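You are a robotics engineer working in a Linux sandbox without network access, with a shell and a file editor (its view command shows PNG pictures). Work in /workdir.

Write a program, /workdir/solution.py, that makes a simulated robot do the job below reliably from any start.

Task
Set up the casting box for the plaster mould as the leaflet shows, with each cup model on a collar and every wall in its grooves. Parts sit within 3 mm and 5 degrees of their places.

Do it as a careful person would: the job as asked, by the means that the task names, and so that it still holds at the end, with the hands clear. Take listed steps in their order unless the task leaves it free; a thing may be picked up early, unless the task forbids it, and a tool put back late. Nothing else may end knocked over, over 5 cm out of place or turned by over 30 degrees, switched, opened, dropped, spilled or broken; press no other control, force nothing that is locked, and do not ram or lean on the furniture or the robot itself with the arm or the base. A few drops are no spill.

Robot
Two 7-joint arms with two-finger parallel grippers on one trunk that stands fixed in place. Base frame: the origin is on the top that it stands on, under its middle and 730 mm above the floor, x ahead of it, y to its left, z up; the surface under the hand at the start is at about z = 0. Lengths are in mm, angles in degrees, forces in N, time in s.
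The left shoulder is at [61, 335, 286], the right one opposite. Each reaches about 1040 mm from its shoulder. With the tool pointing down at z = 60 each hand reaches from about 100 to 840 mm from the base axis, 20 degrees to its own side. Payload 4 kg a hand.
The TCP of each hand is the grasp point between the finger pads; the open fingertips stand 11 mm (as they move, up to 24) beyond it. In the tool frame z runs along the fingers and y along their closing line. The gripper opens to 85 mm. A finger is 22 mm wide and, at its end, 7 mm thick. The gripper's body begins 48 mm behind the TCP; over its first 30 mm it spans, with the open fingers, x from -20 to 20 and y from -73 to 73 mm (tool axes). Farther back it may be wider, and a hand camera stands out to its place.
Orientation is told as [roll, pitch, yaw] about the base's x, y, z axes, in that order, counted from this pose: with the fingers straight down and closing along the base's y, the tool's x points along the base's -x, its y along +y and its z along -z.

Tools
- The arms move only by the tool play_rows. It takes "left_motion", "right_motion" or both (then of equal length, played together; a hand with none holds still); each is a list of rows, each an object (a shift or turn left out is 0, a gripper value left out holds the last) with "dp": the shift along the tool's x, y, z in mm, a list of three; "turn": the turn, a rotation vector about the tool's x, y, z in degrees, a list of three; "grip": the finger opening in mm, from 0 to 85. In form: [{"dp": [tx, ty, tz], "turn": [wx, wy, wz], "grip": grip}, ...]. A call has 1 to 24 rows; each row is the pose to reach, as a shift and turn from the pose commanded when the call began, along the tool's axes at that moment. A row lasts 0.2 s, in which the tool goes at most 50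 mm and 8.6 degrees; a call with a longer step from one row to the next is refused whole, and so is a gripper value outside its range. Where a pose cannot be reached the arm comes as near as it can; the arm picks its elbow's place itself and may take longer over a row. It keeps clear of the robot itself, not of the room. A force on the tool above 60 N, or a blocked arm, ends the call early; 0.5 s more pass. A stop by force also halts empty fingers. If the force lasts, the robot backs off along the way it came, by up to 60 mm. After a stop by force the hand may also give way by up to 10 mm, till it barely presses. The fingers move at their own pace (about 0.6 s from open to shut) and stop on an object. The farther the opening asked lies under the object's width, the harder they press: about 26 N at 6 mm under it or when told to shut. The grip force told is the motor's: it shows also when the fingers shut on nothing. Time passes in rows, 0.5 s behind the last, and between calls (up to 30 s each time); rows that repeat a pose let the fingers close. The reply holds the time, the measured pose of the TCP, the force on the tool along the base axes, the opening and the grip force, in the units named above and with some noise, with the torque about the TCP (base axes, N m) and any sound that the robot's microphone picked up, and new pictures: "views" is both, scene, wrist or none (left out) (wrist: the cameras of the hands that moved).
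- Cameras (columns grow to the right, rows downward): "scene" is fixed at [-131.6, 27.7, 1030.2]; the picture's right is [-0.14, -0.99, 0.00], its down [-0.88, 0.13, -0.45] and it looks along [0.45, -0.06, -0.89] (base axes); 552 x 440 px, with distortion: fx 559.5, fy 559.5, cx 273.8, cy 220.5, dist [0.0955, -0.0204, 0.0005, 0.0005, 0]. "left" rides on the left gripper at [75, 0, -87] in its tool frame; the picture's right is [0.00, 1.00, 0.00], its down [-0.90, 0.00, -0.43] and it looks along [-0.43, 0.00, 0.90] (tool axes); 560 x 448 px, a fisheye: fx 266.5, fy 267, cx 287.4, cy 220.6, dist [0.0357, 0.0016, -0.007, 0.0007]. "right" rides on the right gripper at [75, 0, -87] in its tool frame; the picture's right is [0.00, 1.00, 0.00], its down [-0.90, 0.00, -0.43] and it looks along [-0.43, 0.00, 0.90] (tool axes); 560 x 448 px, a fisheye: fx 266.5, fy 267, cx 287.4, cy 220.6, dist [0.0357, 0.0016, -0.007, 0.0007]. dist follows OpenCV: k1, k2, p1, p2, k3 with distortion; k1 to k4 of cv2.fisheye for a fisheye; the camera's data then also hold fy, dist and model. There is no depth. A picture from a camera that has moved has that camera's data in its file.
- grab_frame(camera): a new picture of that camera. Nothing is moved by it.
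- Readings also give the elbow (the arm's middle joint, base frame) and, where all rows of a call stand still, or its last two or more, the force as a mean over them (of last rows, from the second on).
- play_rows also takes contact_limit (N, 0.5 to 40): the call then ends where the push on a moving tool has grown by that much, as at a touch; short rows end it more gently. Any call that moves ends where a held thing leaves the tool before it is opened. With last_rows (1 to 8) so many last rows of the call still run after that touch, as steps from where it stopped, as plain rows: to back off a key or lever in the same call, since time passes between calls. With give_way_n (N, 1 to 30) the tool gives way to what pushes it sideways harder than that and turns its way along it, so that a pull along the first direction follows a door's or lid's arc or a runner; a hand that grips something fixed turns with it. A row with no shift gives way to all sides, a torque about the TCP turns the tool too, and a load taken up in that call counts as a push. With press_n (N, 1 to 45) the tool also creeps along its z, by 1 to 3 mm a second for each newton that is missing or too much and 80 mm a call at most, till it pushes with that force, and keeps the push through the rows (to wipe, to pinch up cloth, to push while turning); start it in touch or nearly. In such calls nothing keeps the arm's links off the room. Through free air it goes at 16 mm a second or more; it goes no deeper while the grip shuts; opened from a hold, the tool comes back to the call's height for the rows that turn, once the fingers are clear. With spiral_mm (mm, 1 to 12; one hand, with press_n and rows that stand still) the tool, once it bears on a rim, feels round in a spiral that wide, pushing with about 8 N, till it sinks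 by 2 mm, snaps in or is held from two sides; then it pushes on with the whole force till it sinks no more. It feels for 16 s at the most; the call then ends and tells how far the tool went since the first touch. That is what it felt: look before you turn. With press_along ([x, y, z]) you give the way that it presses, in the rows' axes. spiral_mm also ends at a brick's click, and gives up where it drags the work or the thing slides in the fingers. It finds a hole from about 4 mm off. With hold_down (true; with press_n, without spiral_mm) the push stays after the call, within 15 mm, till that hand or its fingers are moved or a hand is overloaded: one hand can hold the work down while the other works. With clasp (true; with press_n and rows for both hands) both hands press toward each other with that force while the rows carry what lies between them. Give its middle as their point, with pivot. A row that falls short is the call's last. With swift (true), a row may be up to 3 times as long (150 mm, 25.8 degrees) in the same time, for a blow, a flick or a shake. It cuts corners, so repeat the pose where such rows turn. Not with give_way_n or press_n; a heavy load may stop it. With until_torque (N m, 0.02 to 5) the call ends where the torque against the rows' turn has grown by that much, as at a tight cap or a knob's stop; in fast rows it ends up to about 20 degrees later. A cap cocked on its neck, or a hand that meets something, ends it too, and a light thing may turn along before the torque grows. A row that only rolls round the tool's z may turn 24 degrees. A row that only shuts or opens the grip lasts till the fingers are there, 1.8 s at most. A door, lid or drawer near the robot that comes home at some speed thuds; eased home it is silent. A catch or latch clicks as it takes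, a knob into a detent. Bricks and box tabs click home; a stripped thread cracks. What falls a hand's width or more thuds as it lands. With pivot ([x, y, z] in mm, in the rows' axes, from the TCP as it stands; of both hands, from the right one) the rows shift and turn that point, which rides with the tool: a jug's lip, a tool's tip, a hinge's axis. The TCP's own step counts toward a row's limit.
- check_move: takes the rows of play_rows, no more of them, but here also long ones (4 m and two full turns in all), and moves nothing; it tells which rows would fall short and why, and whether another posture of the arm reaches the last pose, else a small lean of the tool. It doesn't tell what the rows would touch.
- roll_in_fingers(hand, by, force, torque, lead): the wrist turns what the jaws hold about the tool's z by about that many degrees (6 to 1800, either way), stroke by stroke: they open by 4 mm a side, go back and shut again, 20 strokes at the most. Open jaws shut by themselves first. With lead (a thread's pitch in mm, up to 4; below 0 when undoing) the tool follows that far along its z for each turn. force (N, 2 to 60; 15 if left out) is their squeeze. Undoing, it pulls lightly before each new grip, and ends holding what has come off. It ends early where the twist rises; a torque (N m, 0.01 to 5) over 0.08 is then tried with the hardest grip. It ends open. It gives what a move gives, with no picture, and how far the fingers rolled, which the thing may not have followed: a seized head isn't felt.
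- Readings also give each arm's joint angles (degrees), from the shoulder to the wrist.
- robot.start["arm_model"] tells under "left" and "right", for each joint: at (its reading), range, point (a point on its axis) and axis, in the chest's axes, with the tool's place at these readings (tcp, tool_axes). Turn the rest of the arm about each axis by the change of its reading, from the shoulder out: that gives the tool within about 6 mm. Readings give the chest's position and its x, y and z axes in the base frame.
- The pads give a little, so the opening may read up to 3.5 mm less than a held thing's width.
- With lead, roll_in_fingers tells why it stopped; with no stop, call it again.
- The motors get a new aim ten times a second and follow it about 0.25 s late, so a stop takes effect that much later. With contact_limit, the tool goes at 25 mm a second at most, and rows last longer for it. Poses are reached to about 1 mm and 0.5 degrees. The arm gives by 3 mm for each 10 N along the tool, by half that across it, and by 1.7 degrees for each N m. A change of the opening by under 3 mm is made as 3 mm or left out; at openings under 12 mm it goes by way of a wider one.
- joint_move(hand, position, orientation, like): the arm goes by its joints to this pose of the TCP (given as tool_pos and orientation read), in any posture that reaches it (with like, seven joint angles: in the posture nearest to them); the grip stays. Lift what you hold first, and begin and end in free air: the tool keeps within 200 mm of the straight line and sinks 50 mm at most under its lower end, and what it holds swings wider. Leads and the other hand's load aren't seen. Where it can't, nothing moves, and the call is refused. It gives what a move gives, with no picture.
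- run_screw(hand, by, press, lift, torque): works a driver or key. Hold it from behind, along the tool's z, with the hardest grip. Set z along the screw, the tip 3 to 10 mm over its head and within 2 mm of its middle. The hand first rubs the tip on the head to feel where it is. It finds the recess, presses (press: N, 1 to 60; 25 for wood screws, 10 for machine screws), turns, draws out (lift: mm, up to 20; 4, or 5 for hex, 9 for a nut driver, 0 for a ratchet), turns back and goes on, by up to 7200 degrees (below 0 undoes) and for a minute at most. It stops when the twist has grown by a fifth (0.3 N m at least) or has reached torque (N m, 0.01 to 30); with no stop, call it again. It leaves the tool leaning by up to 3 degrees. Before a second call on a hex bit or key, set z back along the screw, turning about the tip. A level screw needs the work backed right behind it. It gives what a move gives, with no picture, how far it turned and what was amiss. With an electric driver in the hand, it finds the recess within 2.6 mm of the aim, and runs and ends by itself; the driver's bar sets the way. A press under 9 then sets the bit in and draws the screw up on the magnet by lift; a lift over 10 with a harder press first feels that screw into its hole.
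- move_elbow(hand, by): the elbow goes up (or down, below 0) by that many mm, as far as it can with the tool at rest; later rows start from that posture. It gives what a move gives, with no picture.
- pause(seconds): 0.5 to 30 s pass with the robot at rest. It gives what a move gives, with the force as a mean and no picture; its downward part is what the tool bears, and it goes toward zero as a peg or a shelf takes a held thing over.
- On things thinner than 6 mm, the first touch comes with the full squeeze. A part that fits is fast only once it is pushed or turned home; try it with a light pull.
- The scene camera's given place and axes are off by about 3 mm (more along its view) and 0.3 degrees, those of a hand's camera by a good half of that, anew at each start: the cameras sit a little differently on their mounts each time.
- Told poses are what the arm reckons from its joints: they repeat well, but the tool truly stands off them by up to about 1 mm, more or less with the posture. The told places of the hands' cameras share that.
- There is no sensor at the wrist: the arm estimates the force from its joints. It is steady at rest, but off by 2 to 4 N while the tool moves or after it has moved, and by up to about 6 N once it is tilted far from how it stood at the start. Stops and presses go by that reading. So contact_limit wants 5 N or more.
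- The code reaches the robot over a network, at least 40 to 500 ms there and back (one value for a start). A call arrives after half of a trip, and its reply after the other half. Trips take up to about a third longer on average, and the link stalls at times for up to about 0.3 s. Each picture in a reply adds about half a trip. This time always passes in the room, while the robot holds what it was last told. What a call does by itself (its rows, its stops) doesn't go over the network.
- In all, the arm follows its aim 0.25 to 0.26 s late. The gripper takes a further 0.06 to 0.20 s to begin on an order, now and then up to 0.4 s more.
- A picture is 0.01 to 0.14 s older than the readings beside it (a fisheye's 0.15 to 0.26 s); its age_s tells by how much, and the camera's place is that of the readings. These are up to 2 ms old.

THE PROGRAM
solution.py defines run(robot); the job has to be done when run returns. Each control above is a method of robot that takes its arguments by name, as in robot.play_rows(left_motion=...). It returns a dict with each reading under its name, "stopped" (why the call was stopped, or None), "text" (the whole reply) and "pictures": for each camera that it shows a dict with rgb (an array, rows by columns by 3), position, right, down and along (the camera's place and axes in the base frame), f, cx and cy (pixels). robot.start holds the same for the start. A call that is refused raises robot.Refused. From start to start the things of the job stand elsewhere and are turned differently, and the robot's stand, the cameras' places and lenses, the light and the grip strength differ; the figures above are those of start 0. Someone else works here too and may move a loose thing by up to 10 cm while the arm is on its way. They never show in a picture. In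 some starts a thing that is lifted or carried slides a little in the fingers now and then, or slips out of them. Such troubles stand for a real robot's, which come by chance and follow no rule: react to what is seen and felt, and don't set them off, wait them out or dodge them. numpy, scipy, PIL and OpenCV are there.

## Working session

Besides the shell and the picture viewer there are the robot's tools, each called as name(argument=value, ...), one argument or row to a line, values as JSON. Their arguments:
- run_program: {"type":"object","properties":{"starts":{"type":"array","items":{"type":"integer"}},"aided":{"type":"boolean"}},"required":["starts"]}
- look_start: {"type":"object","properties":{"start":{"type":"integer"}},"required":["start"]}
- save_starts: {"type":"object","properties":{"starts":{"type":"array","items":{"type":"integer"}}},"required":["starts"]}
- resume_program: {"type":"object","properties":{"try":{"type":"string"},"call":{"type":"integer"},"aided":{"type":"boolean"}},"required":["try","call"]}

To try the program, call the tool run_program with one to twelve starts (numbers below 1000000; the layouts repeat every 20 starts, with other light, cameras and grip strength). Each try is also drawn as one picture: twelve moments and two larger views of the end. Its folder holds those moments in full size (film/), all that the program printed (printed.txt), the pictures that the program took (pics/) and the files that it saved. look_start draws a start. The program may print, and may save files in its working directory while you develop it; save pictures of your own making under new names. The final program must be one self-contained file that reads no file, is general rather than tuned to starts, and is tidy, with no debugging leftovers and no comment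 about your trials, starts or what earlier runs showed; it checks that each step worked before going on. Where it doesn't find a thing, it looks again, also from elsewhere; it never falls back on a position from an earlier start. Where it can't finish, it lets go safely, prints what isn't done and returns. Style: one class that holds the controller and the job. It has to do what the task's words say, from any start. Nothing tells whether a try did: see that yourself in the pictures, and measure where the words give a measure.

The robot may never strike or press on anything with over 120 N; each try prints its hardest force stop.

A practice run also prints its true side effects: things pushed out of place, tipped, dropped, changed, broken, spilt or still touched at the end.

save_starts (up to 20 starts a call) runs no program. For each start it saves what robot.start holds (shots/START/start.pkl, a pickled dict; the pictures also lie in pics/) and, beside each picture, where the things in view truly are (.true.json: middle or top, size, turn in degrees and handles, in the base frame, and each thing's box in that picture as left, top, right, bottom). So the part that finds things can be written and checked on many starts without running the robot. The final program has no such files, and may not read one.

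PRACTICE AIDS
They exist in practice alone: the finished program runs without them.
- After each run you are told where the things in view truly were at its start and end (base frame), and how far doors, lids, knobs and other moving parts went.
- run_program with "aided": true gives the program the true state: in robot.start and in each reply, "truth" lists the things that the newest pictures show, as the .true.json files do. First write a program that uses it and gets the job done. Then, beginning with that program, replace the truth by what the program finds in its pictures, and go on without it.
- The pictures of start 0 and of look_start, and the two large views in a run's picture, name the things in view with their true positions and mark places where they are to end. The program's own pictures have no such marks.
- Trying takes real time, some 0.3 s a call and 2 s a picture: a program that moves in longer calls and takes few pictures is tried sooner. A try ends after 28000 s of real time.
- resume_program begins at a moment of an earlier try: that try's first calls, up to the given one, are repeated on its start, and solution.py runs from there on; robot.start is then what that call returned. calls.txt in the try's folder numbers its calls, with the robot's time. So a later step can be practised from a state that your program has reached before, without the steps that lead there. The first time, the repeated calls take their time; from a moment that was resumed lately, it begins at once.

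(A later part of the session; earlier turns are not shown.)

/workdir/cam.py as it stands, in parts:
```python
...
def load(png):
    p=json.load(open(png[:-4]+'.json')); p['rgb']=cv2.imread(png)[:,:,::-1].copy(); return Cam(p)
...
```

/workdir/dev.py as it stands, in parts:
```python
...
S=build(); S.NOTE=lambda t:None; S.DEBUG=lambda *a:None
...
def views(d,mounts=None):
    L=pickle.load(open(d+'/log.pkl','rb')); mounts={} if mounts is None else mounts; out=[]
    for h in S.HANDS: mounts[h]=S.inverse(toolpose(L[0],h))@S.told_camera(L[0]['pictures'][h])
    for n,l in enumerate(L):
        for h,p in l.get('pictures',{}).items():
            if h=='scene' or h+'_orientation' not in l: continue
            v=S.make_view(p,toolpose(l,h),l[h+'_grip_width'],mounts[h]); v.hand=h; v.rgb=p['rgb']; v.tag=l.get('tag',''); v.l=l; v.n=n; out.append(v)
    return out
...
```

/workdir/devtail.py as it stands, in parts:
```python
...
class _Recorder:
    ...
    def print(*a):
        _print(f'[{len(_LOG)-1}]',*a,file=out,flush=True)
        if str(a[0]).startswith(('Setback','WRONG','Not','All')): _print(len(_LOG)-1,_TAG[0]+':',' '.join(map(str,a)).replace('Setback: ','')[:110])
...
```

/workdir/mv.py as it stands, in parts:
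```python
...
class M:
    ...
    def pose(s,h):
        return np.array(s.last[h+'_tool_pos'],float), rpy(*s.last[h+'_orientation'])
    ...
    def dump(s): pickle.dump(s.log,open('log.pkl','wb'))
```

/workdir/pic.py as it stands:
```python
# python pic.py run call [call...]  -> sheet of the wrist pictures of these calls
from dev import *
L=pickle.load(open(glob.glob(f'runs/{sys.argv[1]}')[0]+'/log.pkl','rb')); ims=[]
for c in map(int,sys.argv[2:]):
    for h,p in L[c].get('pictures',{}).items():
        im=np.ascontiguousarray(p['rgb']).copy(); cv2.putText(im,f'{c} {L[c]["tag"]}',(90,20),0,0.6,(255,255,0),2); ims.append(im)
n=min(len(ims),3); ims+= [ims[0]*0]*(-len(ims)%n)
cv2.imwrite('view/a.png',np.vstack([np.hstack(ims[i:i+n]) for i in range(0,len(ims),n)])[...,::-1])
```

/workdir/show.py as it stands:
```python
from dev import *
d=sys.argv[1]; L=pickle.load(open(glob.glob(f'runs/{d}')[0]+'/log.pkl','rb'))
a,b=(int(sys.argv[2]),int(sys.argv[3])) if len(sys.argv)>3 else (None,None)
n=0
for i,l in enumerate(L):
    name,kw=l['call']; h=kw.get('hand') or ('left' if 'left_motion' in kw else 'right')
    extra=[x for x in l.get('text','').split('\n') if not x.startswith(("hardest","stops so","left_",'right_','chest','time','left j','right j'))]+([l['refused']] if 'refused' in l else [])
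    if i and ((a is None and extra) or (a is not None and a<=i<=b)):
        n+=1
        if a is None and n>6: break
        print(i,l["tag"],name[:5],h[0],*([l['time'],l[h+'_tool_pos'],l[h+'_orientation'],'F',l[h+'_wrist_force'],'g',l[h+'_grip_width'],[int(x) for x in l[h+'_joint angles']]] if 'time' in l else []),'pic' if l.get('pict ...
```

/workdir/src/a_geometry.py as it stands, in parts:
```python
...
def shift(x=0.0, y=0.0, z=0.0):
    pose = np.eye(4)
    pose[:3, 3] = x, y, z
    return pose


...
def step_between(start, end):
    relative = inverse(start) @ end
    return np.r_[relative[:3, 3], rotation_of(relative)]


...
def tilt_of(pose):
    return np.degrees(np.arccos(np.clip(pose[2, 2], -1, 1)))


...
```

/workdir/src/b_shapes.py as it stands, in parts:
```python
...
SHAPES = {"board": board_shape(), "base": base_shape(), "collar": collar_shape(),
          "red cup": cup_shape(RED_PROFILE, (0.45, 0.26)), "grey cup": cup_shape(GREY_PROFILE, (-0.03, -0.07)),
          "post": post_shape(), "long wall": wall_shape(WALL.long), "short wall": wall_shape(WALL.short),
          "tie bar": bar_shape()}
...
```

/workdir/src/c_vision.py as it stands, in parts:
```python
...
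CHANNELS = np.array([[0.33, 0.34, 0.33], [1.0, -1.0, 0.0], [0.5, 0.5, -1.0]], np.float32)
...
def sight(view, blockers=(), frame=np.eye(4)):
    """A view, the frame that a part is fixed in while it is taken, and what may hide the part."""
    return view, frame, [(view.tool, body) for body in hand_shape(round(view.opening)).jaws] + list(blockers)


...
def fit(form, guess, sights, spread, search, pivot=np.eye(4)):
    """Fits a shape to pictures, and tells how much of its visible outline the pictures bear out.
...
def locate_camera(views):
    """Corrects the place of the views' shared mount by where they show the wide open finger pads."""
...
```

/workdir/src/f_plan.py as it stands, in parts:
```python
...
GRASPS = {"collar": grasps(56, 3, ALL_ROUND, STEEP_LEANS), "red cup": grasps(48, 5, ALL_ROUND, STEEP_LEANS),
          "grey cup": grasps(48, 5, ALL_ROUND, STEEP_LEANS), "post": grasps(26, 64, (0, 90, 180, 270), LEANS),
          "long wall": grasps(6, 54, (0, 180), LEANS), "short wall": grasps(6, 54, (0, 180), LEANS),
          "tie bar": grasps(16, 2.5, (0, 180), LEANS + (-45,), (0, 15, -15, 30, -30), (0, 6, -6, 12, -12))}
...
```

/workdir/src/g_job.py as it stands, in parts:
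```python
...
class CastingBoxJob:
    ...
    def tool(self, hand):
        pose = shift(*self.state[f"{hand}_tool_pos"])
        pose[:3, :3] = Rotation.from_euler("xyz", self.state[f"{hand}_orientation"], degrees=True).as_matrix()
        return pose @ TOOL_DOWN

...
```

run_program(
  starts=[35,41,44,45,48,49],
)

```text
start 35: the program ran to its end; ended at 1058 s after 384 calls; force stops 0; side effects: none; picture: runs/023_start35/film.png
truly, at the start (base frame, mm): casting base middle [220.0, 72.0, 36.0], turned -109.0 degrees; model collar middle [222.0, -122.0, 19.0], turned -5.0 degrees; cup model middle [144.0, -326.0, 33.0], turned -115.0 degrees; model collar middle [210.0, -220.0, 19.0], turned -90.0 degrees; cup model middle [393.0, -322.0, 32.0], turned -100.0 degrees; corner post middle [300.0, -130.0, 68.0], turned -98.0 degrees; corner post middle [300.0, -215.0, 68.0], turned -93.0 degrees; corner post middle [385.0, -130.0, 68.0], turned 2.0 degrees; corner post middle [385.0, -215.0, 68.0], turned 7.0 degrees; long wall middle [385.0, 355.0, 66.0], turned -90.0 degrees; long wall middle [325.0, 355.0, 66.0], turned -90.0 degrees; short wall middle [265.0, 355.0, 66.0], turned -90.0 degrees; short wall middle [205.0, 355.0, 66.0], turned -90.0 degrees; tie bar middle [415.0, 175.0, 19.0], turned -92.0 degrees; tie bar middle [415.0, -5.0, 19.0], turned -88.0 degrees; wall holder middle [295.0, 355.0, 28.0], turned -90.0 degrees
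truly, at the end (base frame, mm): casting base middle [220.0, 72.0, 36.0], turned -109.0 degrees; model collar middle [233.0, 111.0, 39.0], turned 35.0 degrees; cup model middle [233.0, 111.0, 72.0], turned -135.0 degrees; model collar middle [207.0, 34.0, 39.0], turned -109.0 degrees; cup model middle [207.0, 34.0, 66.0], turned 106.0 degrees; corner post middle [308.0, 145.0, 77.0], turned 161.0 degrees; corner post middle [245.0, -40.0, 77.0], turned 72.0 degrees; corner post middle [132.0, -1.0, 76.0], turned -19.0 degrees; corner post middle [195.0, 184.0, 77.0], turned -110.0 degrees; long wall middle [276.0, 53.0, 74.0], turned 71.0 degrees; long wall middle [163.0, 91.0, 74.0], turned 71.0 degrees; short wall middle [189.0, -21.0, 74.0], turned 161.0 degrees; short wall middle [202.0, 343.0, 66.0], turned -90.0 degrees; tie bar middle [415.0, 175.0, 19.0], turned -92.0 degrees; tie bar middle [415.0, -5.0, 19.0], turned -88.0 degrees; blue t-shirt middle [278.0, -526.0, 32.0], its own corners (two of the hem, then the upper outer ends) [[199.0, -530.0, 1.0], [271.0, -522.0, 1.0], [327.0, -624.0, 1.0], [223.0, -449.0, 1.0]], the middle of its top edge [362.0, -548.0, 5.0], 20% lying open
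330 lower short wall: the short wall doesn't go home.
351 approach short wall: the short wall is not where it was.
359 search: no short wall is to be had.
363 search: no short wall is to be had.
367 search: no short wall is to be had.
371 search: no short wall is to be had.
375 search: no short wall is to be had.
379 search: no short wall is to be had.
383 search: no short wall is to be had.
384 search: Not done: short wall, tie bar, tie bar.
real 680 cpu 111 calls 385 pics 134

start 41: the program ran to its end; ended at 865 s after 371 calls; force stops 0; side effects: none; picture: runs/023_start41/film.png
truly, at the start (base frame, mm): casting base middle [246.0, -15.0, 35.0], turned -17.0 degrees; model collar middle [271.0, -202.0, 19.0], turned -84.0 degrees; cup model middle [175.0, -371.0, 26.0], turned -54.0 degrees; model collar middle [282.0, -292.0, 19.0], turned -151.0 degrees; cup model middle [418.0, -416.0, 32.0], turned 40.0 degrees; corner post middle [350.0, -230.0, 68.0], turned -98.0 degrees; corner post middle [350.0, -315.0, 68.0], turned -93.0 degrees; corner post middle [435.0, -230.0, 68.0], turned 2.0 degrees; corner post middle [435.0, -315.0, 68.0], turned 7.0 degrees; long wall middle [435.0, 255.0, 66.0], turned -90.0 degrees; long wall middle [375.0, 255.0, 66.0], turned -90.0 degrees; short wall middle [315.0, 255.0, 66.0], turned -90.0 degrees; short wall middle [255.0, 255.0, 66.0], turned -90.0 degrees; tie bar middle [465.0, 75.0, 19.0], turned -92.0 degrees; tie bar middle [478.0, -117.0, 19.0], turned -93.0 degrees; wall holder middle [345.0, 255.0, 28.0], turned -90.0 degrees
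truly, at the end (base frame, mm): casting base middle [245.0, -15.0, 35.0], turned -17.0 degrees; model collar middle [206.0, -3.0, 37.0], turned -41.0 degrees; cup model middle [205.0, -3.0, 69.0], turned 49.0 degrees; model collar middle [285.0, -27.0, 38.0], turned -142.0 degrees; cup model middle [285.0, -27.0, 65.0], turned 128.0 degrees; corner post middle [356.0, 13.0, 77.0], turned 163.0 degrees; corner post middle [321.0, -101.0, 77.0], turned 73.0 degrees; corner post middle [134.0, -44.0, 73.0], turned -17.0 degrees; corner post middle [168.0, 71.0, 74.0], turned -107.0 degrees; long wall middle [227.0, -72.0, 73.0], turned 163.0 degrees; long wall middle [263.0, 41.0, 73.0], turned -17.0 degrees; short wall middle [339.0, -44.0, 75.0], turned -107.0 degrees; short wall middle [151.0, 14.0, 71.0], turned 73.0 degrees; tie bar middle [148.0, 14.0, 121.0], turned 72.0 degrees; tie bar middle [339.0, -45.0, 124.0], turned -107.0 degrees; blue t-shirt middle [328.0, -626.0, 32.0], its own corners (two of the hem, then the upper outer ends) [[249.0, -630.0, 1.0], [321.0, -622.0, 1.0], [377.0, -724.0, 1.0], [273.0, -549.0, 1.0]], the middle of its top edge [412.0, -648.0, 5.0], 20% lying open
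52 approach collar: a post is not where it was.
293 grip short wall: the short wall has slipped out of the fingers.
371 check: All parts are in their places.
real 614 cpu 111 calls 372 pics 132

start 44: the program ran to its end; ended at 846 s after 361 calls; force stops 0; side effects: none; picture: runs/023_start44/film.png
truly, at the start (base frame, mm): casting base middle [276.0, 19.0, 36.0], turned -34.0 degrees; model collar middle [253.0, -166.0, 19.0], turned -90.0 degrees; cup model middle [257.0, -280.0, 38.0], turned 113.0 degrees; model collar middle [166.0, -377.0, 7.0], turned 166.0 degrees; cup model middle [391.0, -325.0, 32.0], turned -37.0 degrees; corner post middle [343.0, -166.0, 68.0], turned -98.0 degrees; corner post middle [343.0, -251.0, 68.0], turned -93.0 degrees; corner post middle [428.0, -166.0, 68.0], turned 2.0 degrees; corner post middle [428.0, -251.0, 68.0], turned 7.0 degrees; long wall middle [428.0, 319.0, 66.0], turned -90.0 degrees; long wall middle [368.0, 319.0, 66.0], turned -90.0 degrees; short wall middle [308.0, 319.0, 66.0], turned -90.0 degrees; short wall middle [248.0, 319.0, 66.0], turned -90.0 degrees; tie bar middle [458.0, 139.0, 19.0], turned -92.0 degrees; tie bar middle [484.0, -143.0, 19.0], turned -97.0 degrees; wall holder middle [338.0, 319.0, 28.0], turned -90.0 degrees
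truly, at the end (base frame, mm): casting base middle [276.0, 19.0, 36.0], turned -34.0 degrees; model collar middle [311.0, -4.0, 39.0], turned -64.0 degrees; cup model middle [243.0, 43.0, 72.0], turned -162.0 degrees; model collar middle [243.0, 43.0, 39.0], turned -89.0 degrees; cup model middle [311.0, -4.0, 66.0], turned 123.0 degrees; corner post middle [391.0, 14.0, 77.0], turned 146.0 degrees; corner post middle [324.0, -85.0, 77.0], turned 56.0 degrees; corner post middle [162.0, 25.0, 77.0], turned -34.0 degrees; corner post middle [229.0, 124.0, 77.0], turned -124.0 degrees; long wall middle [310.0, 69.0, 74.0], turned -34.0 degrees; long wall middle [243.0, -30.0, 74.0], turned -34.0 degrees; short wall middle [357.0, -36.0, 74.0], turned -124.0 degrees; short wall middle [196.0, 75.0, 74.0], turned -124.0 degrees; tie bar middle [195.0, 75.0, 124.0], turned -124.0 degrees; tie bar middle [359.0, -37.0, 124.0], turned 56.0 degrees; blue t-shirt middle [328.0, -576.0, 32.0], its own corners (two of the hem, then the upper outer ends) [[249.0, -580.0, 1.0], [321.0, -572.0, 1.0], [377.0, -674.0, 1.0], [273.0, -499.0, 1.0]], the middle of its top edge [412.0, -598.0, 5.0], 20% lying open
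328 grip tie bar: the tie bar has slipped out of the fingers.
361 check: All parts are in their places.
real 595 cpu 102 calls 362 pics 130

start 45: the program ran to its end; ended at 915 s after 345 calls; force stops 0; side effects: none; picture: runs/023_start45/film.png
truly, at the start (base frame, mm): casting base middle [304.0, 57.0, 36.0], turned 103.0 degrees; model collar middle [286.0, -170.0, 19.0], turned 176.0 degrees; cup model middle [177.0, -349.0, 26.0], turned 144.0 degrees; model collar middle [276.0, -263.0, 19.0], turned -58.0 degrees; cup model middle [395.0, -367.0, 32.0], turned -56.0 degrees; corner post middle [350.0, -180.0, 68.0], turned -98.0 degrees; corner post middle [350.0, -265.0, 68.0], turned -93.0 degrees; corner post middle [435.0, -180.0, 68.0], turned 2.0 degrees; corner post middle [435.0, -265.0, 68.0], turned 7.0 degrees; long wall middle [435.0, 305.0, 66.0], turned -90.0 degrees; long wall middle [375.0, 305.0, 66.0], turned -90.0 degrees; short wall middle [315.0, 305.0, 66.0], turned -90.0 degrees; short wall middle [255.0, 305.0, 66.0], turned -90.0 degrees; tie bar middle [486.0, 110.0, 19.0], turned -79.0 degrees; tie bar middle [465.0, -55.0, 19.0], turned -88.0 degrees; mould board middle [360.0, 15.0, 6.0], turned -90.0 degrees
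truly, at the end (base frame, mm): casting base middle [304.0, 57.0, 36.0], turned 103.0 degrees; model collar middle [313.0, 18.0, 39.0], turned -67.0 degrees; cup model middle [313.0, 18.0, 72.0], turned -114.0 degrees; model collar middle [295.0, 98.0, 39.0], turned 29.0 degrees; cup model middle [295.0, 97.0, 66.0], turned 152.0 degrees; corner post middle [383.0, -25.0, 77.0], turned 103.0 degrees; corner post middle [341.0, 166.0, 77.0], turned -167.0 degrees; corner post middle [267.0, -51.0, 77.0], turned 13.0 degrees; corner post middle [224.0, 140.0, 77.0], turned -77.0 degrees; long wall middle [245.0, 44.0, 74.0], turned -77.0 degrees; long wall middle [362.0, 70.0, 74.0], turned -77.0 degrees; short wall middle [283.0, 153.0, 74.0], turned 13.0 degrees; short wall middle [325.0, -38.0, 74.0], turned 13.0 degrees; tie bar middle [282.0, 154.0, 124.0], turned -168.0 degrees; tie bar middle [326.0, -39.0, 124.0], turned 13.0 degrees; blue t-shirt middle [328.0, -576.0, 32.0], its own corners (two of the hem, then the upper outer ends) [[249.0, -580.0, 1.0], [321.0, -572.0, 1.0], [378.0, -674.0, 1.0], [274.0, -499.0, 1.0]], the middle of its top edge [412.0, -598.0, 5.0], 20% lying open
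345 check: All parts are in their places.
real 596 cpu 94 calls 346 pics 124

start 48: the program ran to its end; ended at 793 s after 342 calls; force stops 0; side effects: none; picture: runs/023_start48/film.png
truly, at the start (base frame, mm): casting base middle [256.0, 27.0, 35.0], turned 21.0 degrees; model collar middle [279.0, -182.0, 19.0], turned -11.0 degrees; cup model middle [179.0, -273.0, 26.0], turned -67.0 degrees; model collar middle [263.0, -389.0, 19.0], turned 19.0 degrees; cup model middle [423.0, -360.0, 32.0], turned 70.0 degrees; corner post middle [350.0, -180.0, 68.0], turned -98.0 degrees; corner post middle [350.0, -265.0, 68.0], turned -93.0 degrees; corner post middle [435.0, -180.0, 68.0], turned 2.0 degrees; corner post middle [435.0, -265.0, 68.0], turned 7.0 degrees; long wall middle [435.0, 305.0, 66.0], turned -90.0 degrees; long wall middle [375.0, 305.0, 66.0], turned -90.0 degrees; short wall middle [315.0, 305.0, 66.0], turned -90.0 degrees; short wall middle [255.0, 305.0, 66.0], turned -90.0 degrees; tie bar middle [455.0, 113.0, 19.0], turned -82.0 degrees; tie bar middle [465.0, -55.0, 19.0], turned -88.0 degrees; wall holder middle [345.0, 305.0, 28.0], turned -90.0 degrees
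truly, at the end (base frame, mm): casting base middle [255.0, 27.0, 35.0], turned 21.0 degrees; model collar middle [217.0, 12.0, 37.0], turned 101.0 degrees; cup model middle [217.0, 12.0, 70.0], turned -15.0 degrees; model collar middle [294.0, 42.0, 38.0], turned 86.0 degrees; cup model middle [293.0, 42.0, 65.0], turned 62.0 degrees; corner post middle [324.0, 118.0, 77.0], turned -158.0 degrees; corner post middle [367.0, 7.0, 77.0], turned 111.0 degrees; corner post middle [186.0, -65.0, 74.0], turned 21.0 degrees; corner post middle [142.0, 47.0, 73.0], turned -68.0 degrees; long wall middle [233.0, 82.0, 73.0], turned -159.0 degrees; long wall middle [276.0, -29.0, 73.0], turned -158.0 degrees; short wall middle [346.0, 63.0, 75.0], turned -69.0 degrees; short wall middle [165.0, -9.0, 71.0], turned -69.0 degrees; tie bar middle [346.0, 63.0, 124.0], turned -69.0 degrees; tie bar middle [161.0, -9.0, 121.0], turned -68.0 degrees; blue t-shirt middle [328.0, -576.0, 32.0], its own corners (two of the hem, then the upper outer ends) [[249.0, -580.0, 1.0], [321.0, -572.0, 1.0], [378.0, -674.0, 1.0], [274.0, -499.0, 1.0]], the middle of its top edge [412.0, -598.0, 5.0], 20% lying open
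342 check: All parts are in their places.
real 582 cpu 94 calls 343 pics 124

start 49: the program ran to its end; ended at 821 s after 346 calls; force stops 0; side effects: none; picture: runs/023_start49/film.png
truly, at the start (base frame, mm): casting base middle [253.0, 37.0, 36.0], turned 116.0 degrees; model collar middle [260.0, -180.0, 19.0], turned -90.0 degrees; cup model middle [170.0, -386.0, 26.0], turned -120.0 degrees; model collar middle [216.0, -257.0, 19.0], turned 19.0 degrees; cup model middle [325.0, -377.0, 32.0], turned -166.0 degrees; corner post middle [350.0, -180.0, 68.0], turned -98.0 degrees; corner post middle [350.0, -265.0, 68.0], turned -93.0 degrees; corner post middle [435.0, -180.0, 68.0], turned 2.0 degrees; corner post middle [435.0, -265.0, 68.0], turned 7.0 degrees; long wall middle [435.0, 305.0, 66.0], turned -90.0 degrees; long wall middle [375.0, 305.0, 66.0], turned -90.0 degrees; short wall middle [315.0, 305.0, 66.0], turned -90.0 degrees; short wall middle [255.0, 305.0, 66.0], turned -90.0 degrees; tie bar middle [465.0, 125.0, 19.0], turned -92.0 degrees; tie bar middle [465.0, -55.0, 19.0], turned -88.0 degrees; wall holder middle [345.0, 305.0, 28.0], turned -90.0 degrees
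truly, at the end (base frame, mm): casting base middle [253.0, 37.0, 36.0], turned 116.0 degrees; model collar middle [271.0, 0.0, 39.0], turned -64.0 degrees; cup model middle [271.0, 0.0, 72.0], turned -5.0 degrees; model collar middle [235.0, 74.0, 39.0], turned 30.0 degrees; cup model middle [235.0, 74.0, 66.0], turned -6.0 degrees; corner post middle [265.0, 151.0, 77.0], turned -154.0 degrees; corner post middle [349.0, -26.0, 77.0], turned 115.0 degrees; corner post middle [157.0, 100.0, 77.0], turned -64.0 degrees; corner post middle [241.0, -77.0, 77.0], turned 26.0 degrees; long wall middle [200.0, 11.0, 74.0], turned -65.0 degrees; long wall middle [307.0, 62.0, 74.0], turned -65.0 degrees; short wall middle [294.0, -52.0, 74.0], turned 25.0 degrees; short wall middle [210.0, 125.0, 74.0], turned 26.0 degrees; tie bar middle [296.0, -53.0, 124.0], turned 26.0 degrees; tie bar middle [210.0, 127.0, 124.0], turned 26.0 degrees; blue t-shirt middle [328.0, -576.0, 32.0], its own corners (two of the hem, then the upper outer ends) [[249.0, -580.0, 1.0], [321.0, -572.0, 1.0], [378.0, -674.0, 1.0], [274.0, -499.0, 1.0]], the middle of its top edge [412.0, -598.0, 5.0], 20% lying open
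346 check: All parts are in their places.
real 586 cpu 107 calls 347 pics 124
```

```bash
cd /workdir && awk -F'[][]' '$2>=285 && $2<=362' runs/023_start35/log.txt | cut -c1-190; python show.py 023_start35 312 340 | cut -c1-200; python pic.py 023_start35 312 315 319 338 340 351
```

```text
[289] part [-0.04 -0.07  0.06 -0.48 -0.01 -0.46] 0.87 138
[289] part [ 0.9  -0.21  0.08 -0.11  0.16  0.03] 0.89 277
[291] part [-0.69  0.28  0.17  0.23  0.01  0.05] 0.85 134
[291] part [ 0.22 -0.11 -0.21 -0.1   0.21 -0.03] 0.88 411
[292] grip [-0.35 -0.01  0.31  0.17  0.09  0.2 ] 6.1
[301] base [-0.72 -0.17 -0.06  0.22 -0.19  0.13] 0.71 924
[301] seat post [-0.12  0.23 -0.22 -0.08  0.1  -0.21] 0.83 69
[301] seat post [-0.74 -0.19  0.14 -0.07 -0.18 -0.39] 0.87 137
[304] lower [ 0.84 -0.29 92.52 -0.11  0.63  0.3 ] [ 4.93 -0.58 86.34 -0.19  0.23  0.35] False [2.9, 0.8, 1.4]
[307] base [ 0.27 -0.44  0.38 -0.22  0.02  0.09] 0.71 949
[307] seat post [-0.09 -0.36 -0.31 -0.02  0.12 -0.18] 0.79 63
[307] seat post [-0.81  0.03  0.25  0.04 -0.1  -0.08] 0.85 142
[310] lower [ 4.28 -0.42 89.39 -0.13  0.21  0.19] [ 4.85 -0.98 87.18 -0.3   0.71  0.31] False [1.4, 0.5, 1.5]
[313] base [ 0.02 -0.13  0.27 -0.07 -0.08 -0.05] 0.71 966
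[313] seat post [ 0.03  0.13 -0.38 -0.05 -0.   -0.54] 0.75 70
[313] seat post [-0.61 -0.03  0.18  0.03 -0.11 -0.19] 0.86 145
[316] lower [ 4.91 -0.67 90.55 -0.05  0.14  0.47] [ 4.8  -1.3  88.82 -0.22  0.54  0.58] False [0.6, 0.8, 2.4]
[319] base [-0.13  0.28 -0.1   0.06 -0.01 -0.05] 0.72 948
[319] seat post [-0.22 -0.37 -0.39  0.    0.09 -0.91] 0.76 69
[319] seat post [-0.74 -0.08  0.27 -0.01  0.04 -0.2 ] 0.85 143
[322] lower [ 4.65 -0.22 89.63 -0.2   0.5   0.19] [ 5.06 -0.5  85.83 -0.2   0.5   0.19] False [1.3, 1.1, 2.8]
[325] base [ 0.2  -0.16 -0.09 -0.13  0.02 -0.01] 0.7 950
[325] seat post [-0.29 -0.21 -0.46  0.    0.1  -0.72] 0.76 70
[325] seat post [-0.41 -0.17  0.43 -0.08 -0.14 -0.39] 0.87 145
[328] lower [ 5.06 -0.88 89.96 -0.23  0.37  0.23] [ 4.81 -0.48 89.66 -0.23  0.37  0.43] False [0.6, 1.6, 1.8]
[330] Setback: the short wall doesn't go home.
[344] base [ 0.    0.55  0.15  0.38 -0.13 -0.09] 0.76 1736
[344] short wall left [204.74 356.08  54.48] (-25, 0, 180) 25 cost 59 858.2
[349] part [ 0.99 -0.64 -0.03  0.18  0.    1.08] 0.5 145
[349] part [-0.07 -0.21 -0.01 -0.05 -0.    0.04] 0.49 299
[351] part [-0.13  2.87  0.08  1.7   0.   -1.2 ] 0.37 149
[351] Setback: the short wall is not where it was.
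[359] base [-0.18  0.74  0.69  0.26  0.13  0.5 ] 0.77 228
[359] gone short wall [205.59 356.99  54.45] 0.28 217
[359] found short wall [204.21 342.59  24.31] 4
[359] Setback: no short wall is to be had.
312 lower short wall play_ l 793.5 [267.6, 159.0, 214.6] [0.2, -35.2, 161.6] F [1.2, 2.2, 0.6] g 6.1 [31, 27, 0, 100, -7, 86, -9]  
313 hover short wall play_ l 794.7 [265.5, 159.7, 215.2] [0.2, -35.2, 161.6] F [0.7, 1.8, 1.1] g 6.1 [31, 26, 0, 101, -7, 86, -9] pic 
314 lower short wall play_ l 796.4 [263.0, 160.5, 209.4] [0.2, -35.2, 161.6] F [1.1, 1.0, 1.6] g 6.1 [31, 27, 0, 102, -7, 85, -9]  
315 lower short wall play_ l 797.8 [263.4, 160.4, 201.7] [0.2, -35.2, 161.6] F [1.0, 0.9, 0.8] g 6.1 [31, 27, 0, 102, -7, 84, -9]  
316 lower short wall play_ l 799.6 [263.7, 159.9, 199.9] [0.4, -35.6, 161.6] F [0.6, 0.8, 2.4] g 6.1 [31, 28, 0, 102, -7, 84, -9]  stopped in row 4 (left hand): the force on the tool changed by as muc
317 lower short wall play_ l 800.8 [263.9, 160.9, 200.5] [0.5, -35.6, 161.5] F [1.0, 0.8, 2.2] g 6.1 [30, 28, 0, 102, -7, 84, -9] pic 
318 lower short wall play_ l 802.2 [263.5, 161.1, 214.7] [0.4, -35.4, 161.1] F [1.1, 1.8, 0.6] g 6.1 [31, 26, 0, 101, -7, 86, -9]  
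319 hover short wall play_ l 803.4 [265.6, 160.3, 215.5] [0.4, -35.5, 161.1] F [0.9, 1.7, 0.8] g 6.1 [31, 27, 0, 100, -7, 86, -9] pic 
320 lower short wall play_ l 805.2 [270.9, 159.0, 208.9] [0.4, -35.5, 161.1] F [0.8, 2.6, 1.2] g 6.1 [30, 28, 0, 100, -7, 86, -9]  
321 lower short wall play_ l 806.6 [270.8, 158.7, 200.6] [0.4, -35.5, 161.1] F [0.1, 1.3, 1.8] g 6.1 [30, 28, 0, 101, -7, 85, -8]  
322 lower short wall play_ l 808.8 [271.1, 158.3, 196.8] [0.4, -35.5, 161.1] F [1.3, 1.1, 2.8] g 6.1 [30, 29, 0, 101, -7, 84, -8]  stopped in row 6 (left hand): the force on the tool changed by as muc
323 lower short wall play_ l 810.1 [270.3, 158.2, 196.6] [0.4, -35.5, 161.1] F [1.0, 1.4, 2.9] g 6.1 [30, 29, 0, 101, -7, 84, -8] pic 
324 lower short wall play_ l 811.7 [270.4, 158.5, 214.9] [0.4, -35.5, 161.1] F [0.2, 1.3, 1.3] g 6.1 [30, 27, 0, 100, -7, 87, -9]  
325 hover short wall play_ l 812.9 [265.7, 159.9, 215.2] [0.4, -35.5, 161.1] F [1.2, 2.1, 2.1] g 6.1 [30, 27, 0, 101, -7, 86, -9] pic 
326 lower short wall play_ l 814.7 [260.8, 161.6, 208.6] [0.4, -35.5, 161.1] F [0.4, 2.5, 1.4] g 6.1 [30, 27, 0, 102, -7, 85, -9]  
327 lower short wall play_ l 816.1 [261.6, 160.9, 200.9] [0.4, -35.5, 161.1] F [0.9, 1.6, 2.4] g 6.1 [30, 27, 0, 102, -7, 84, -9]  
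328 lower short wall play_ l 818.0 [261.5, 161.4, 200.6] [0.4, -35.5, 161.3] F [0.6, 1.6, 1.8] g 6.1 [30, 27, 0, 103, -7, 84, -9]  stopped in row 5 (left hand): the force on the tool changed by as muc
329 lower short wall play_ l 819.2 [261.6, 161.4, 200.6] [0.4, -35.6, 161.3] F [0.6, 1.6, 1.8] g 6.1 [30, 27, 0, 102, -7, 84, -9] pic 
330 lower short wall play_ l 820.6 [261.1, 161.1, 214.7] [0.4, -35.5, 161.2] F [0.2, 1.9, 1.4] g 6.1 [30, 26, 0, 101, -7, 86, -9]  
331 put back play_ l 821.6 [261.4, 161.5, 231.4] [0.4, -35.5, 161.3] F [0.3, 2.3, 1.1] g 6.1 [30, 25, 0, 100, -7, 89, -9]  
332 put back joint l 823.9 [203.7, 125.2, 246.8] [-8.5, -34.1, 137.8] F [-0.3, 0.1, 2.9] g 6.1 [51, 23, -6, 100, 2, 91, -13]  
333 put back joint l 827.3 [238.0, 281.1, 240.6] [-3.8, -33.9, -157.3] F [0.4, 2.4, 0.1] g 6.1 [-2, 13, -2, 115, -8, 84, -18]  
334 put back joint l 830.8 [205.3, 365.1, 232.5] [0.0, -35.0, -90.1] F [0.8, 3.3, -1.0] g 6.1 [-54, 4, 1, 129, -19, 76, -24]  
335 put back play_ l 832.5 [204.6, 365.1, 138.1] [-0.1, -35.0, -90.2] F [1.4, 3.3, -0.7] g 6.1 [-57, 19, -1, 138, -22, 54, -15]  
336 put back play_ l 834.2 [204.9, 365.7, 134.5] [-0.1, -34.9, -90.2] F [0.3, 3.5, 0.7] g 6.1 [-57, 20, -1, 138, -22, 53, -15]  stopped in row 5 (left hand): the force on the tool changed by as much a
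337 put back play_ l 835.5 [204.8, 365.8, 134.4] [0.0, -35.4, -90.2] F [0.2, 3.0, -0.5] g 16.0 [-57, 20, -1, 138, -22, 53, -14]  
338 put back play_ l 837.1 [204.6, 400.3, 183.8] [0.2, -35.1, -90.3] F [0.4, 3.3, -0.3] g 16.0 [-59, 14, 0, 130, -18, 67, -17]  
339 search play_ l 838.8 [204.6, 400.0, 183.4] [0.1, -35.2, -90.3] F [0.4, 3.3, -0.3] g 85.3 [-59, 14, 0, 130, -18, 67, -17]  
340 search joint l 842.3 [259.4, 325.5, 168.5] [10.7, -14.0, 178.5] F [1.0, 1.3, -0.1] g 85.3 [-11, 9, -1, 128, -8, 57, 16]  
```

```bash
cd /workdir && python show.py 023_start35 286 306 | cut -c1-200; python pic.py 023_start35 291 295 301 305 307 311
```

```text
286 approach short wall joint l 750.4 [204.8, 398.4, 178.4] [-0.7, -35.0, -89.0] F [0.6, 3.7, -1.1] g 85.3 [-57, 15, 3, 130, -18, 66, -18]  
287 approach short wall check l  every row is in reach
288 approach short wall play_ l 752.0 [205.0, 398.5, 178.4] [-0.7, -35.0, -89.1] F [0.6, 3.7, -1.1] g 85.3 [-57, 15, 2, 130, -18, 66, -18] pic 
289 approach short wall play_ l 753.9 [205.2, 398.1, 153.2] [-0.8, -34.8, -89.2] F [1.1, 3.8, -0.8] g 22.4 [-56, 18, 2, 132, -19, 61, -16] pic 
290 approach short wall play_ l 755.4 [204.7, 397.3, 149.1] [0.3, -35.2, -90.4] F [0.3, 3.6, 0.3] g 22.4 [-57, 19, 2, 133, -20, 60, -13]  
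291 approach short wall play_ l 758.9 [204.6, 365.3, 103.8] [0.3, -35.2, -90.4] F [0.2, 3.2, -0.4] g 22.4 [-57, 26, -1, 140, -25, 46, -10] pic 
292 grip short wall play_ l 760.6 [204.6, 365.4, 103.8] [0.3, -35.2, -90.4] F [0.1, 3.2, -0.3] g 6.1 [-57, 26, -1, 140, -25, 46, -10]  
293 grip short wall play_ l 762.3 [204.6, 365.4, 128.8] [0.3, -35.1, -90.4] F [0.5, 3.5, -1.0] g 6.1 [-56, 21, 0, 139, -23, 52, -13]  
294 grip short wall play_ l 764.0 [204.9, 365.1, 232.4] [0.3, -35.1, -90.5] F [0.4, 2.2, -2.2] g 6.1 [-55, 4, 0, 129, -19, 76, -23]  
295 carry short wall play_ l 765.2 [204.6, 365.3, 232.2] [0.3, -35.2, -90.4] F [0.5, 2.4, -2.2] g 6.1 [-55, 4, 0, 130, -19, 76, -23] pic 
296 carry short wall joint l 768.3 [201.3, 302.6, 261.3] [-3.8, -37.6, -137.9] F [1.7, 4.3, -0.4] g 6.1 [-20, 8, -5, 120, -11, 87, -21]  
297 carry short wall joint l 771.0 [187.6, 245.1, 294.3] [-8.4, -40.3, 177.0] F [1.3, 1.6, 1.3] g 6.1 [14, 12, -10, 110, -4, 97, -18]  
298 carry short wall joint l 772.8 [261.2, 159.9, 232.2] [0.1, -35.0, 161.3] F [0.4, 1.7, 2.1] g 6.1 [31, 24, 0, 100, -7, 89, -10]  
299 carry short wall check l  every row is in reach
300 carry short wall play_ l 774.4 [261.1, 160.3, 232.4] [0.1, -35.0, 161.4] F [0.4, 1.6, 2.0] g 6.1 [31, 24, 0, 100, -7, 89, -10] pic 
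301 hover short wall play_ l 775.9 [261.3, 160.2, 215.3] [0.0, -35.3, 161.4] F [1.0, 2.3, 4.5] g 6.1 [31, 26, 0, 101, -7, 86, -9] pic 
302 lower short wall play_ l 777.7 [261.4, 161.6, 210.6] [0.1, -35.6, 161.4] F [1.5, 1.3, 6.7] g 6.1 [31, 27, 0, 102, -7, 85, -9]  
303 lower short wall play_ l 779.1 [262.6, 161.2, 203.1] [0.2, -35.4, 161.4] F [3.7, -0.3, 8.8] g 6.1 [31, 27, 0, 102, -7, 84, -9]  
304 lower short wall play_ l 781.4 [265.9, 159.9, 197.0] [0.3, -35.0, 161.4] F [2.9, 0.8, 1.4] g 6.1 [31, 28, 0, 102, -7, 83, -8]  stopped in row 7 (left hand): the force on the tool changed by as muc
305 lower short wall play_ l 782.6 [266.1, 160.0, 197.1] [0.3, -34.9, 161.4] F [3.7, 0.8, 1.3] g 6.1 [31, 28, 0, 102, -7, 83, -9] pic 
306 lower short wall play_ l 784.3 [265.9, 160.0, 214.3] [0.2, -35.1, 161.4] F [0.6, 0.7, 0.8] g 6.1 [31, 26, 0, 101, -7, 86, -9]  
```

View /workdir/view/a.png

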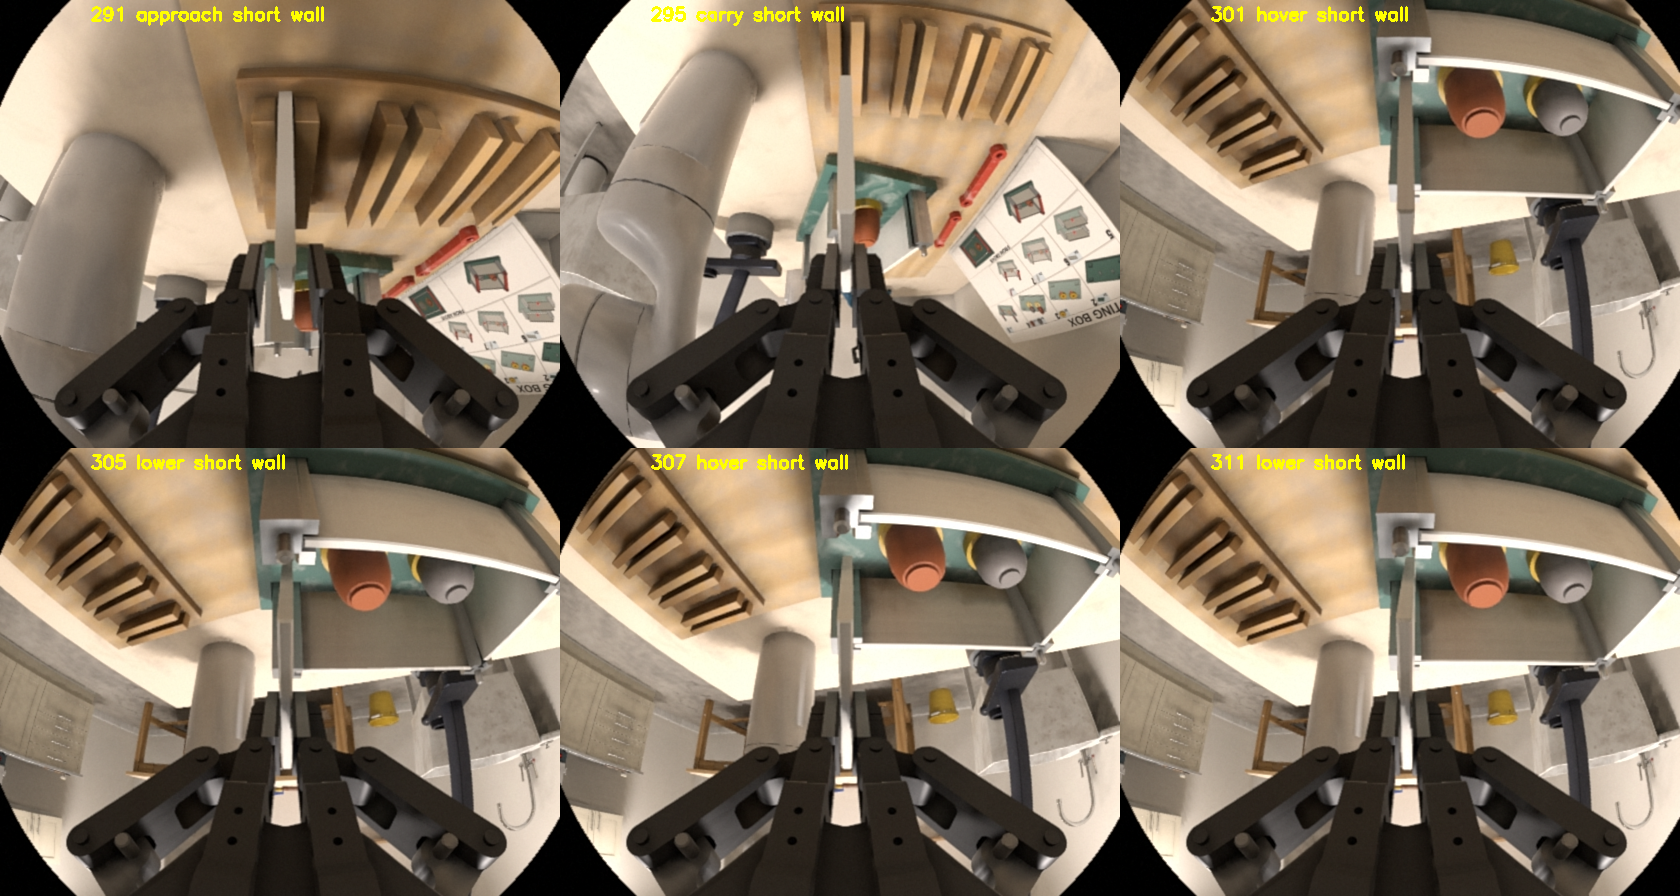

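```bash
cd /workdir && cat > wallset.py <<'E'
# collects pictures of held walls with the grip they were taken with
from dev import *
import os
out=[]
for d in sys.argv[1:]:
    V=views(d); 
    for h in S.HANDS:
        own=[v for v in V if v.hand==h and v.tag=='survey' and v.n>2]
        if own: S.locate_camera(own)
    grip=None
    for v in V:
        if 'wall' not in v.tag: continue
        kind=v.tag.split(' ',1)[1]
        if v.tag.startswith('approach'):
            last=v
        elif v.tag.split()[0] in ('carry','hover','lower'):
            lean=180-S.tilt_of(last.tool)
            way=min(S.GRASPS[kind].ways,key=lambda w:S.tilt_of(last.tool@w.grip)+0.01*w.cost)
            pic={k:getattr(v,k) for k in ('tool','opening','mount','size','focal','centre','lens','rgb')}
            pre={k:getattr(last,k) for k in ('tool','opening','mount','size','focal','centre','lens','rgb')}
            out.append((d[5:],v.n,v.tag,kind,way.grip,way.pads,way.style,pic,pre))
pickle.dump(out,open('walls.pkl','wb')); print(len(out))
E
python wallset.py runs/023_start* runs/022_start31 runs/018_start31
cat > t12.py <<'E'
from dev import *
W=pickle.load(open('walls.pkl','rb'))
def mk(pic):
    v=S.Record(**pic); v.channels=np.asarray(v.rgb,np.float32)@S.CHANNELS.T; return v
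if __name__=='__main__':
  for d,n,tag,kind,grip,pads,style,pic,pre in W:
    if tag.startswith('carry') and not (d=='023_start35' and n>290): continue
    v=mk(pic); res=[]
    for slid in (0,10,20,30):
        f=S.fit(S.SHAPES[kind],grip@S.shift(z=-slid),[S.sight(v,[],v.tool)],(3,0.5,4,0.1,3,0.1),(4,0,5,0,4,0),pads)
        res.append('%.2f %s'%(f.support,S.step_between(grip@pads,f.pose@pads)[[0,2,4]].round(0).astype(int)))
    print(d[4:],n,tag[:7],style[0],*res,sep=' | ')
E
python t12.py
```

```text
92
start35 | 229 | hover l | 0 | 0.82 [-1 -8 -3] | 0.84 [ -1 -11  -1] | 0.84 [ -4 -14   1] | 0.83 [ -3 -16   2]
start35 | 250 | hover l | 0 | 0.78 [-2  1  1] | 0.79 [-3 -2  2] | 0.58 [ -5 -14   1] | 0.43 [  0 -21   3]
start35 | 276 | hover s | -15 | 0.90 [ 0  1 -1] | 0.82 [-2  0 -3] | 0.59 [-1 -8  4] | 0.51 [  2 -35  -2]
start35 | 281 | lower s | -15 | 0.56 [ 4 -7  2] | 0.57 [ 5 -7  1] | 0.32 [  0 -14   2] | 0.22 [ -1 -30   1]
start35 | 295 | carry s | -35 | 0.58 [ 2 -4  6] | 0.76 [ -1 -14  -1] | 0.90 [  3 -18   1] | 0.58 [  0 -30   5]
start35 | 300 | carry s | -35 | 0.63 [ 1  1 -1] | 0.90 [  3 -19   1] | 0.90 [  3 -19   1] | 0.66 [  2 -31   9]
start35 | 301 | hover s | -35 | 0.65 [ 1  2 -1] | 0.90 [  3 -19   0] | 0.90 [  3 -19   0] | 0.78 [  3 -21  -2]
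start35 | 305 | lower s | -35 | 0.58 [ 2  0 -1] | 0.45 [  1 -21  -1] | 0.57 [  5 -28   1] | 0.64 [  4 -31  -3]
start35 | 307 | hover s | -35 | 0.61 [ 4  3 -4] | 0.40 [  5 -16  -4] | 0.50 [  4 -27  -3] | 0.69 [  0 -31   0]
start35 | 311 | lower s | -35 | 0.57 [-3  1 -1] | 0.44 [  2 -11  -1] | 0.42 [  2 -22   1] | 0.50 [  2 -32  -1]
start35 | 313 | hover s | -35 | 0.55 [-4  3  0] | 0.40 [  1 -12   1] | 0.39 [  3 -27  -3] | 0.61 [ -1 -34   1]
start35 | 317 | lower s | -35 | 0.55 [0 1 0] | 0.42 [  1 -12   0] | 0.47 [ -4 -25   5] | 0.55 [ -2 -34   1]
start35 | 319 | hover s | -35 | 0.54 [ 0  1 -1] | 0.42 [  3 -12   0] | 0.44 [ -4 -26   0] | 0.58 [ -2 -31  -1]
start35 | 323 | lower s | -35 | 0.57 [-3  2 -1] | 0.45 [  1 -13   2] | 0.43 [  1 -21   0] | 0.50 [ -4 -32   2]
start35 | 325 | hover s | -35 | 0.57 [ 4  3 -3] | 0.44 [  3 -12  -2] | 0.46 [ -2 -30   0] | 0.55 [ -2 -31  -1]
start35 | 329 | lower s | -35 | 0.57 [-1  2 -1] | 0.42 [  1 -12   1] | 0.44 [  0 -24   3] | 0.62 [ -5 -34   3]
start41 | 234 | hover l | 0 | 0.83 [0 1 1] | 0.83 [-1 -1  2] | 0.81 [-1 -3  4] | 0.50 [  2 -10   9]
start41 | 254 | hover l | 0 | 0.83 [0 0 1] | 0.81 [ 0 -2  2] | 0.81 [-2 -5  4] | 0.63 [ -3 -21   3]
start41 | 278 | hover s | 0 | 0.90 [0 1 0] | 0.90 [-1 -3  2] | 0.67 [  3 -24   4] | 0.67 [  4 -24   4]
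start41 | 313 | hover s | 15 | 0.75 [0 2 0] | 0.72 [-1 -1  1] | 0.66 [-2 -7  2] | 0.49 [ -4 -36   3]
start44 | 221 | hover l | 0 | 0.77 [-1 -4 -1] | 0.76 [ 0 -6  1] | 0.73 [ 5 -8  2] | 0.72 [  5 -11   3]
start44 | 226 | lower l | 0 | 0.85 [-1 -4  0] | 0.86 [ 0 -5  1] | 0.85 [ 0 -7  2] | 0.79 [ -3 -22   1]
start44 | 243 | hover l | 0 | 0.76 [0 0 1] | 0.76 [ 0 -2  2] | 0.59 [ -3 -16  -1] | 0.57 [ -4 -20   0]
start44 | 267 | hover s | 0 | 0.94 [0 0 0] | 0.90 [-1 -3  2] | 0.74 [  2 -14   3] | 0.55 [  0 -30  -1]
start44 | 287 | hover s | -25 | 0.91 [0 0 1] | 0.66 [ -2 -14   5] | 0.64 [  0 -19   0] | 0.54 [  0 -32   2]
start45 | 222 | hover l | 0 | 0.87 [-2 -8 -4] | 0.87 [ -2 -11  -2] | 0.85 [ -3 -14   0] | 0.82 [ -3 -16   1]
start45 | 242 | hover l | 0 | 0.86 [0 1 0] | 0.84 [-1 -2  2] | 0.79 [ -3 -15   0] | 0.78 [ -4 -17   1]
start45 | 266 | hover s | 0 | 0.83 [0 0 0] | 0.82 [ 0 -4  2] | 0.59 [  0 -19   1] | 0.63 [  0 -27   0]
start45 | 286 | hover s | -25 | 0.93 [ 1 -1  0] | 0.93 [ 1 -1  0] | 0.48 [  1 -19   1] | 0.48 [  1 -24  -2]
start48 | 219 | hover l | 0 | 0.86 [0 1 0] | 0.85 [-1 -2  1] | 0.83 [-1 -4  3] | 0.49 [  0 -14  11]
start48 | 239 | hover l | 0 | 0.85 [0 1 0] | 0.83 [ 0 -2  1] | 0.81 [-1 -5  4] | 0.58 [ -4 -20   0]
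start48 | 263 | hover s | 0 | 0.91 [0 1 0] | 0.91 [-1 -2  2] | 0.84 [ 0 -3  3] | 0.59 [ -4 -34  -5]
start48 | 283 | hover s | -25 | 0.92 [0 0 0] | 0.94 [0 0 0] | 0.59 [  1 -21   0] | 0.57 [ -1 -23  -3]
start49 | 222 | hover l | 0 | 0.81 [0 1 0] | 0.86 [ -3 -12  -2] | 0.86 [ -3 -15   0] | 0.83 [ -3 -18   2]
start49 | 242 | hover l | 0 | 0.91 [ 0  2 -1] | 0.89 [-1 -1  2] | 0.85 [-2 -4  4] | 0.73 [ -3 -19   3]
start49 | 266 | hover s | 0 | 0.86 [0 0 0] | 0.81 [ 0 -5  3] | 0.70 [  2 -17   4] | 0.64 [ -5 -32  -4]
start49 | 287 | hover s | -25 | 0.86 [0 0 0] | 0.75 [-1 -2 -3] | 0.56 [ -1 -18   1] | 0.54 [  1 -21   1]
start31 | 242 | hover l | 0 | 0.84 [ 0 -1  0] | 0.81 [ 0 -4  2] | 0.81 [ -4 -16  -1] | 0.83 [ -3 -20   1]
start31 | 247 | lower l | 0 | 0.95 [0 0 0] | 0.95 [ 1 -3  1] | 0.94 [-1 -5  3] | 0.70 [ -2 -21   2]
start31 | 263 | hover l | 0 | 0.86 [-1  1  0] | 0.81 [ 1 -2  2] | 0.84 [ -4 -15   0] | 0.88 [ -2 -17   1]
start31 | 285 | hover s | 0 | 0.91 [-1  1  0] | 0.89 [ 0 -2  3] | 0.64 [  2 -19   4] | 0.59 [ -5 -35  -5]
start31 | 303 | hover s | -25 | 0.96 [0 0 0] | 0.56 [-3 -7  4] | 0.55 [  0 -20   1] | 0.55 [  0 -20   1]
start31 | 190 | hover l | 0 | 0.85 [-1  0  1] | 0.85 [ 0 -3  3] | 0.79 [ -4 -15   0] | 0.81 [ -2 -18   2]
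start31 | 206 | hover l | 0 | 0.84 [1 1 0] | 0.87 [ -3 -13  -2] | 0.86 [ -4 -16   0] | 0.89 [ -3 -17   1]
start31 | 226 | hover s | 0 | 0.91 [0 1 0] | 0.89 [ 0 -2  3] | 0.62 [  3 -20   4] | 0.59 [  0 -32  -1]
start31 | 243 | hover s | -25 | 0.90 [0 2 0] | 0.65 [ 1 -4 -3] | 0.64 [ -1 -15  -1] | 0.52 [  0 -29   1]
```

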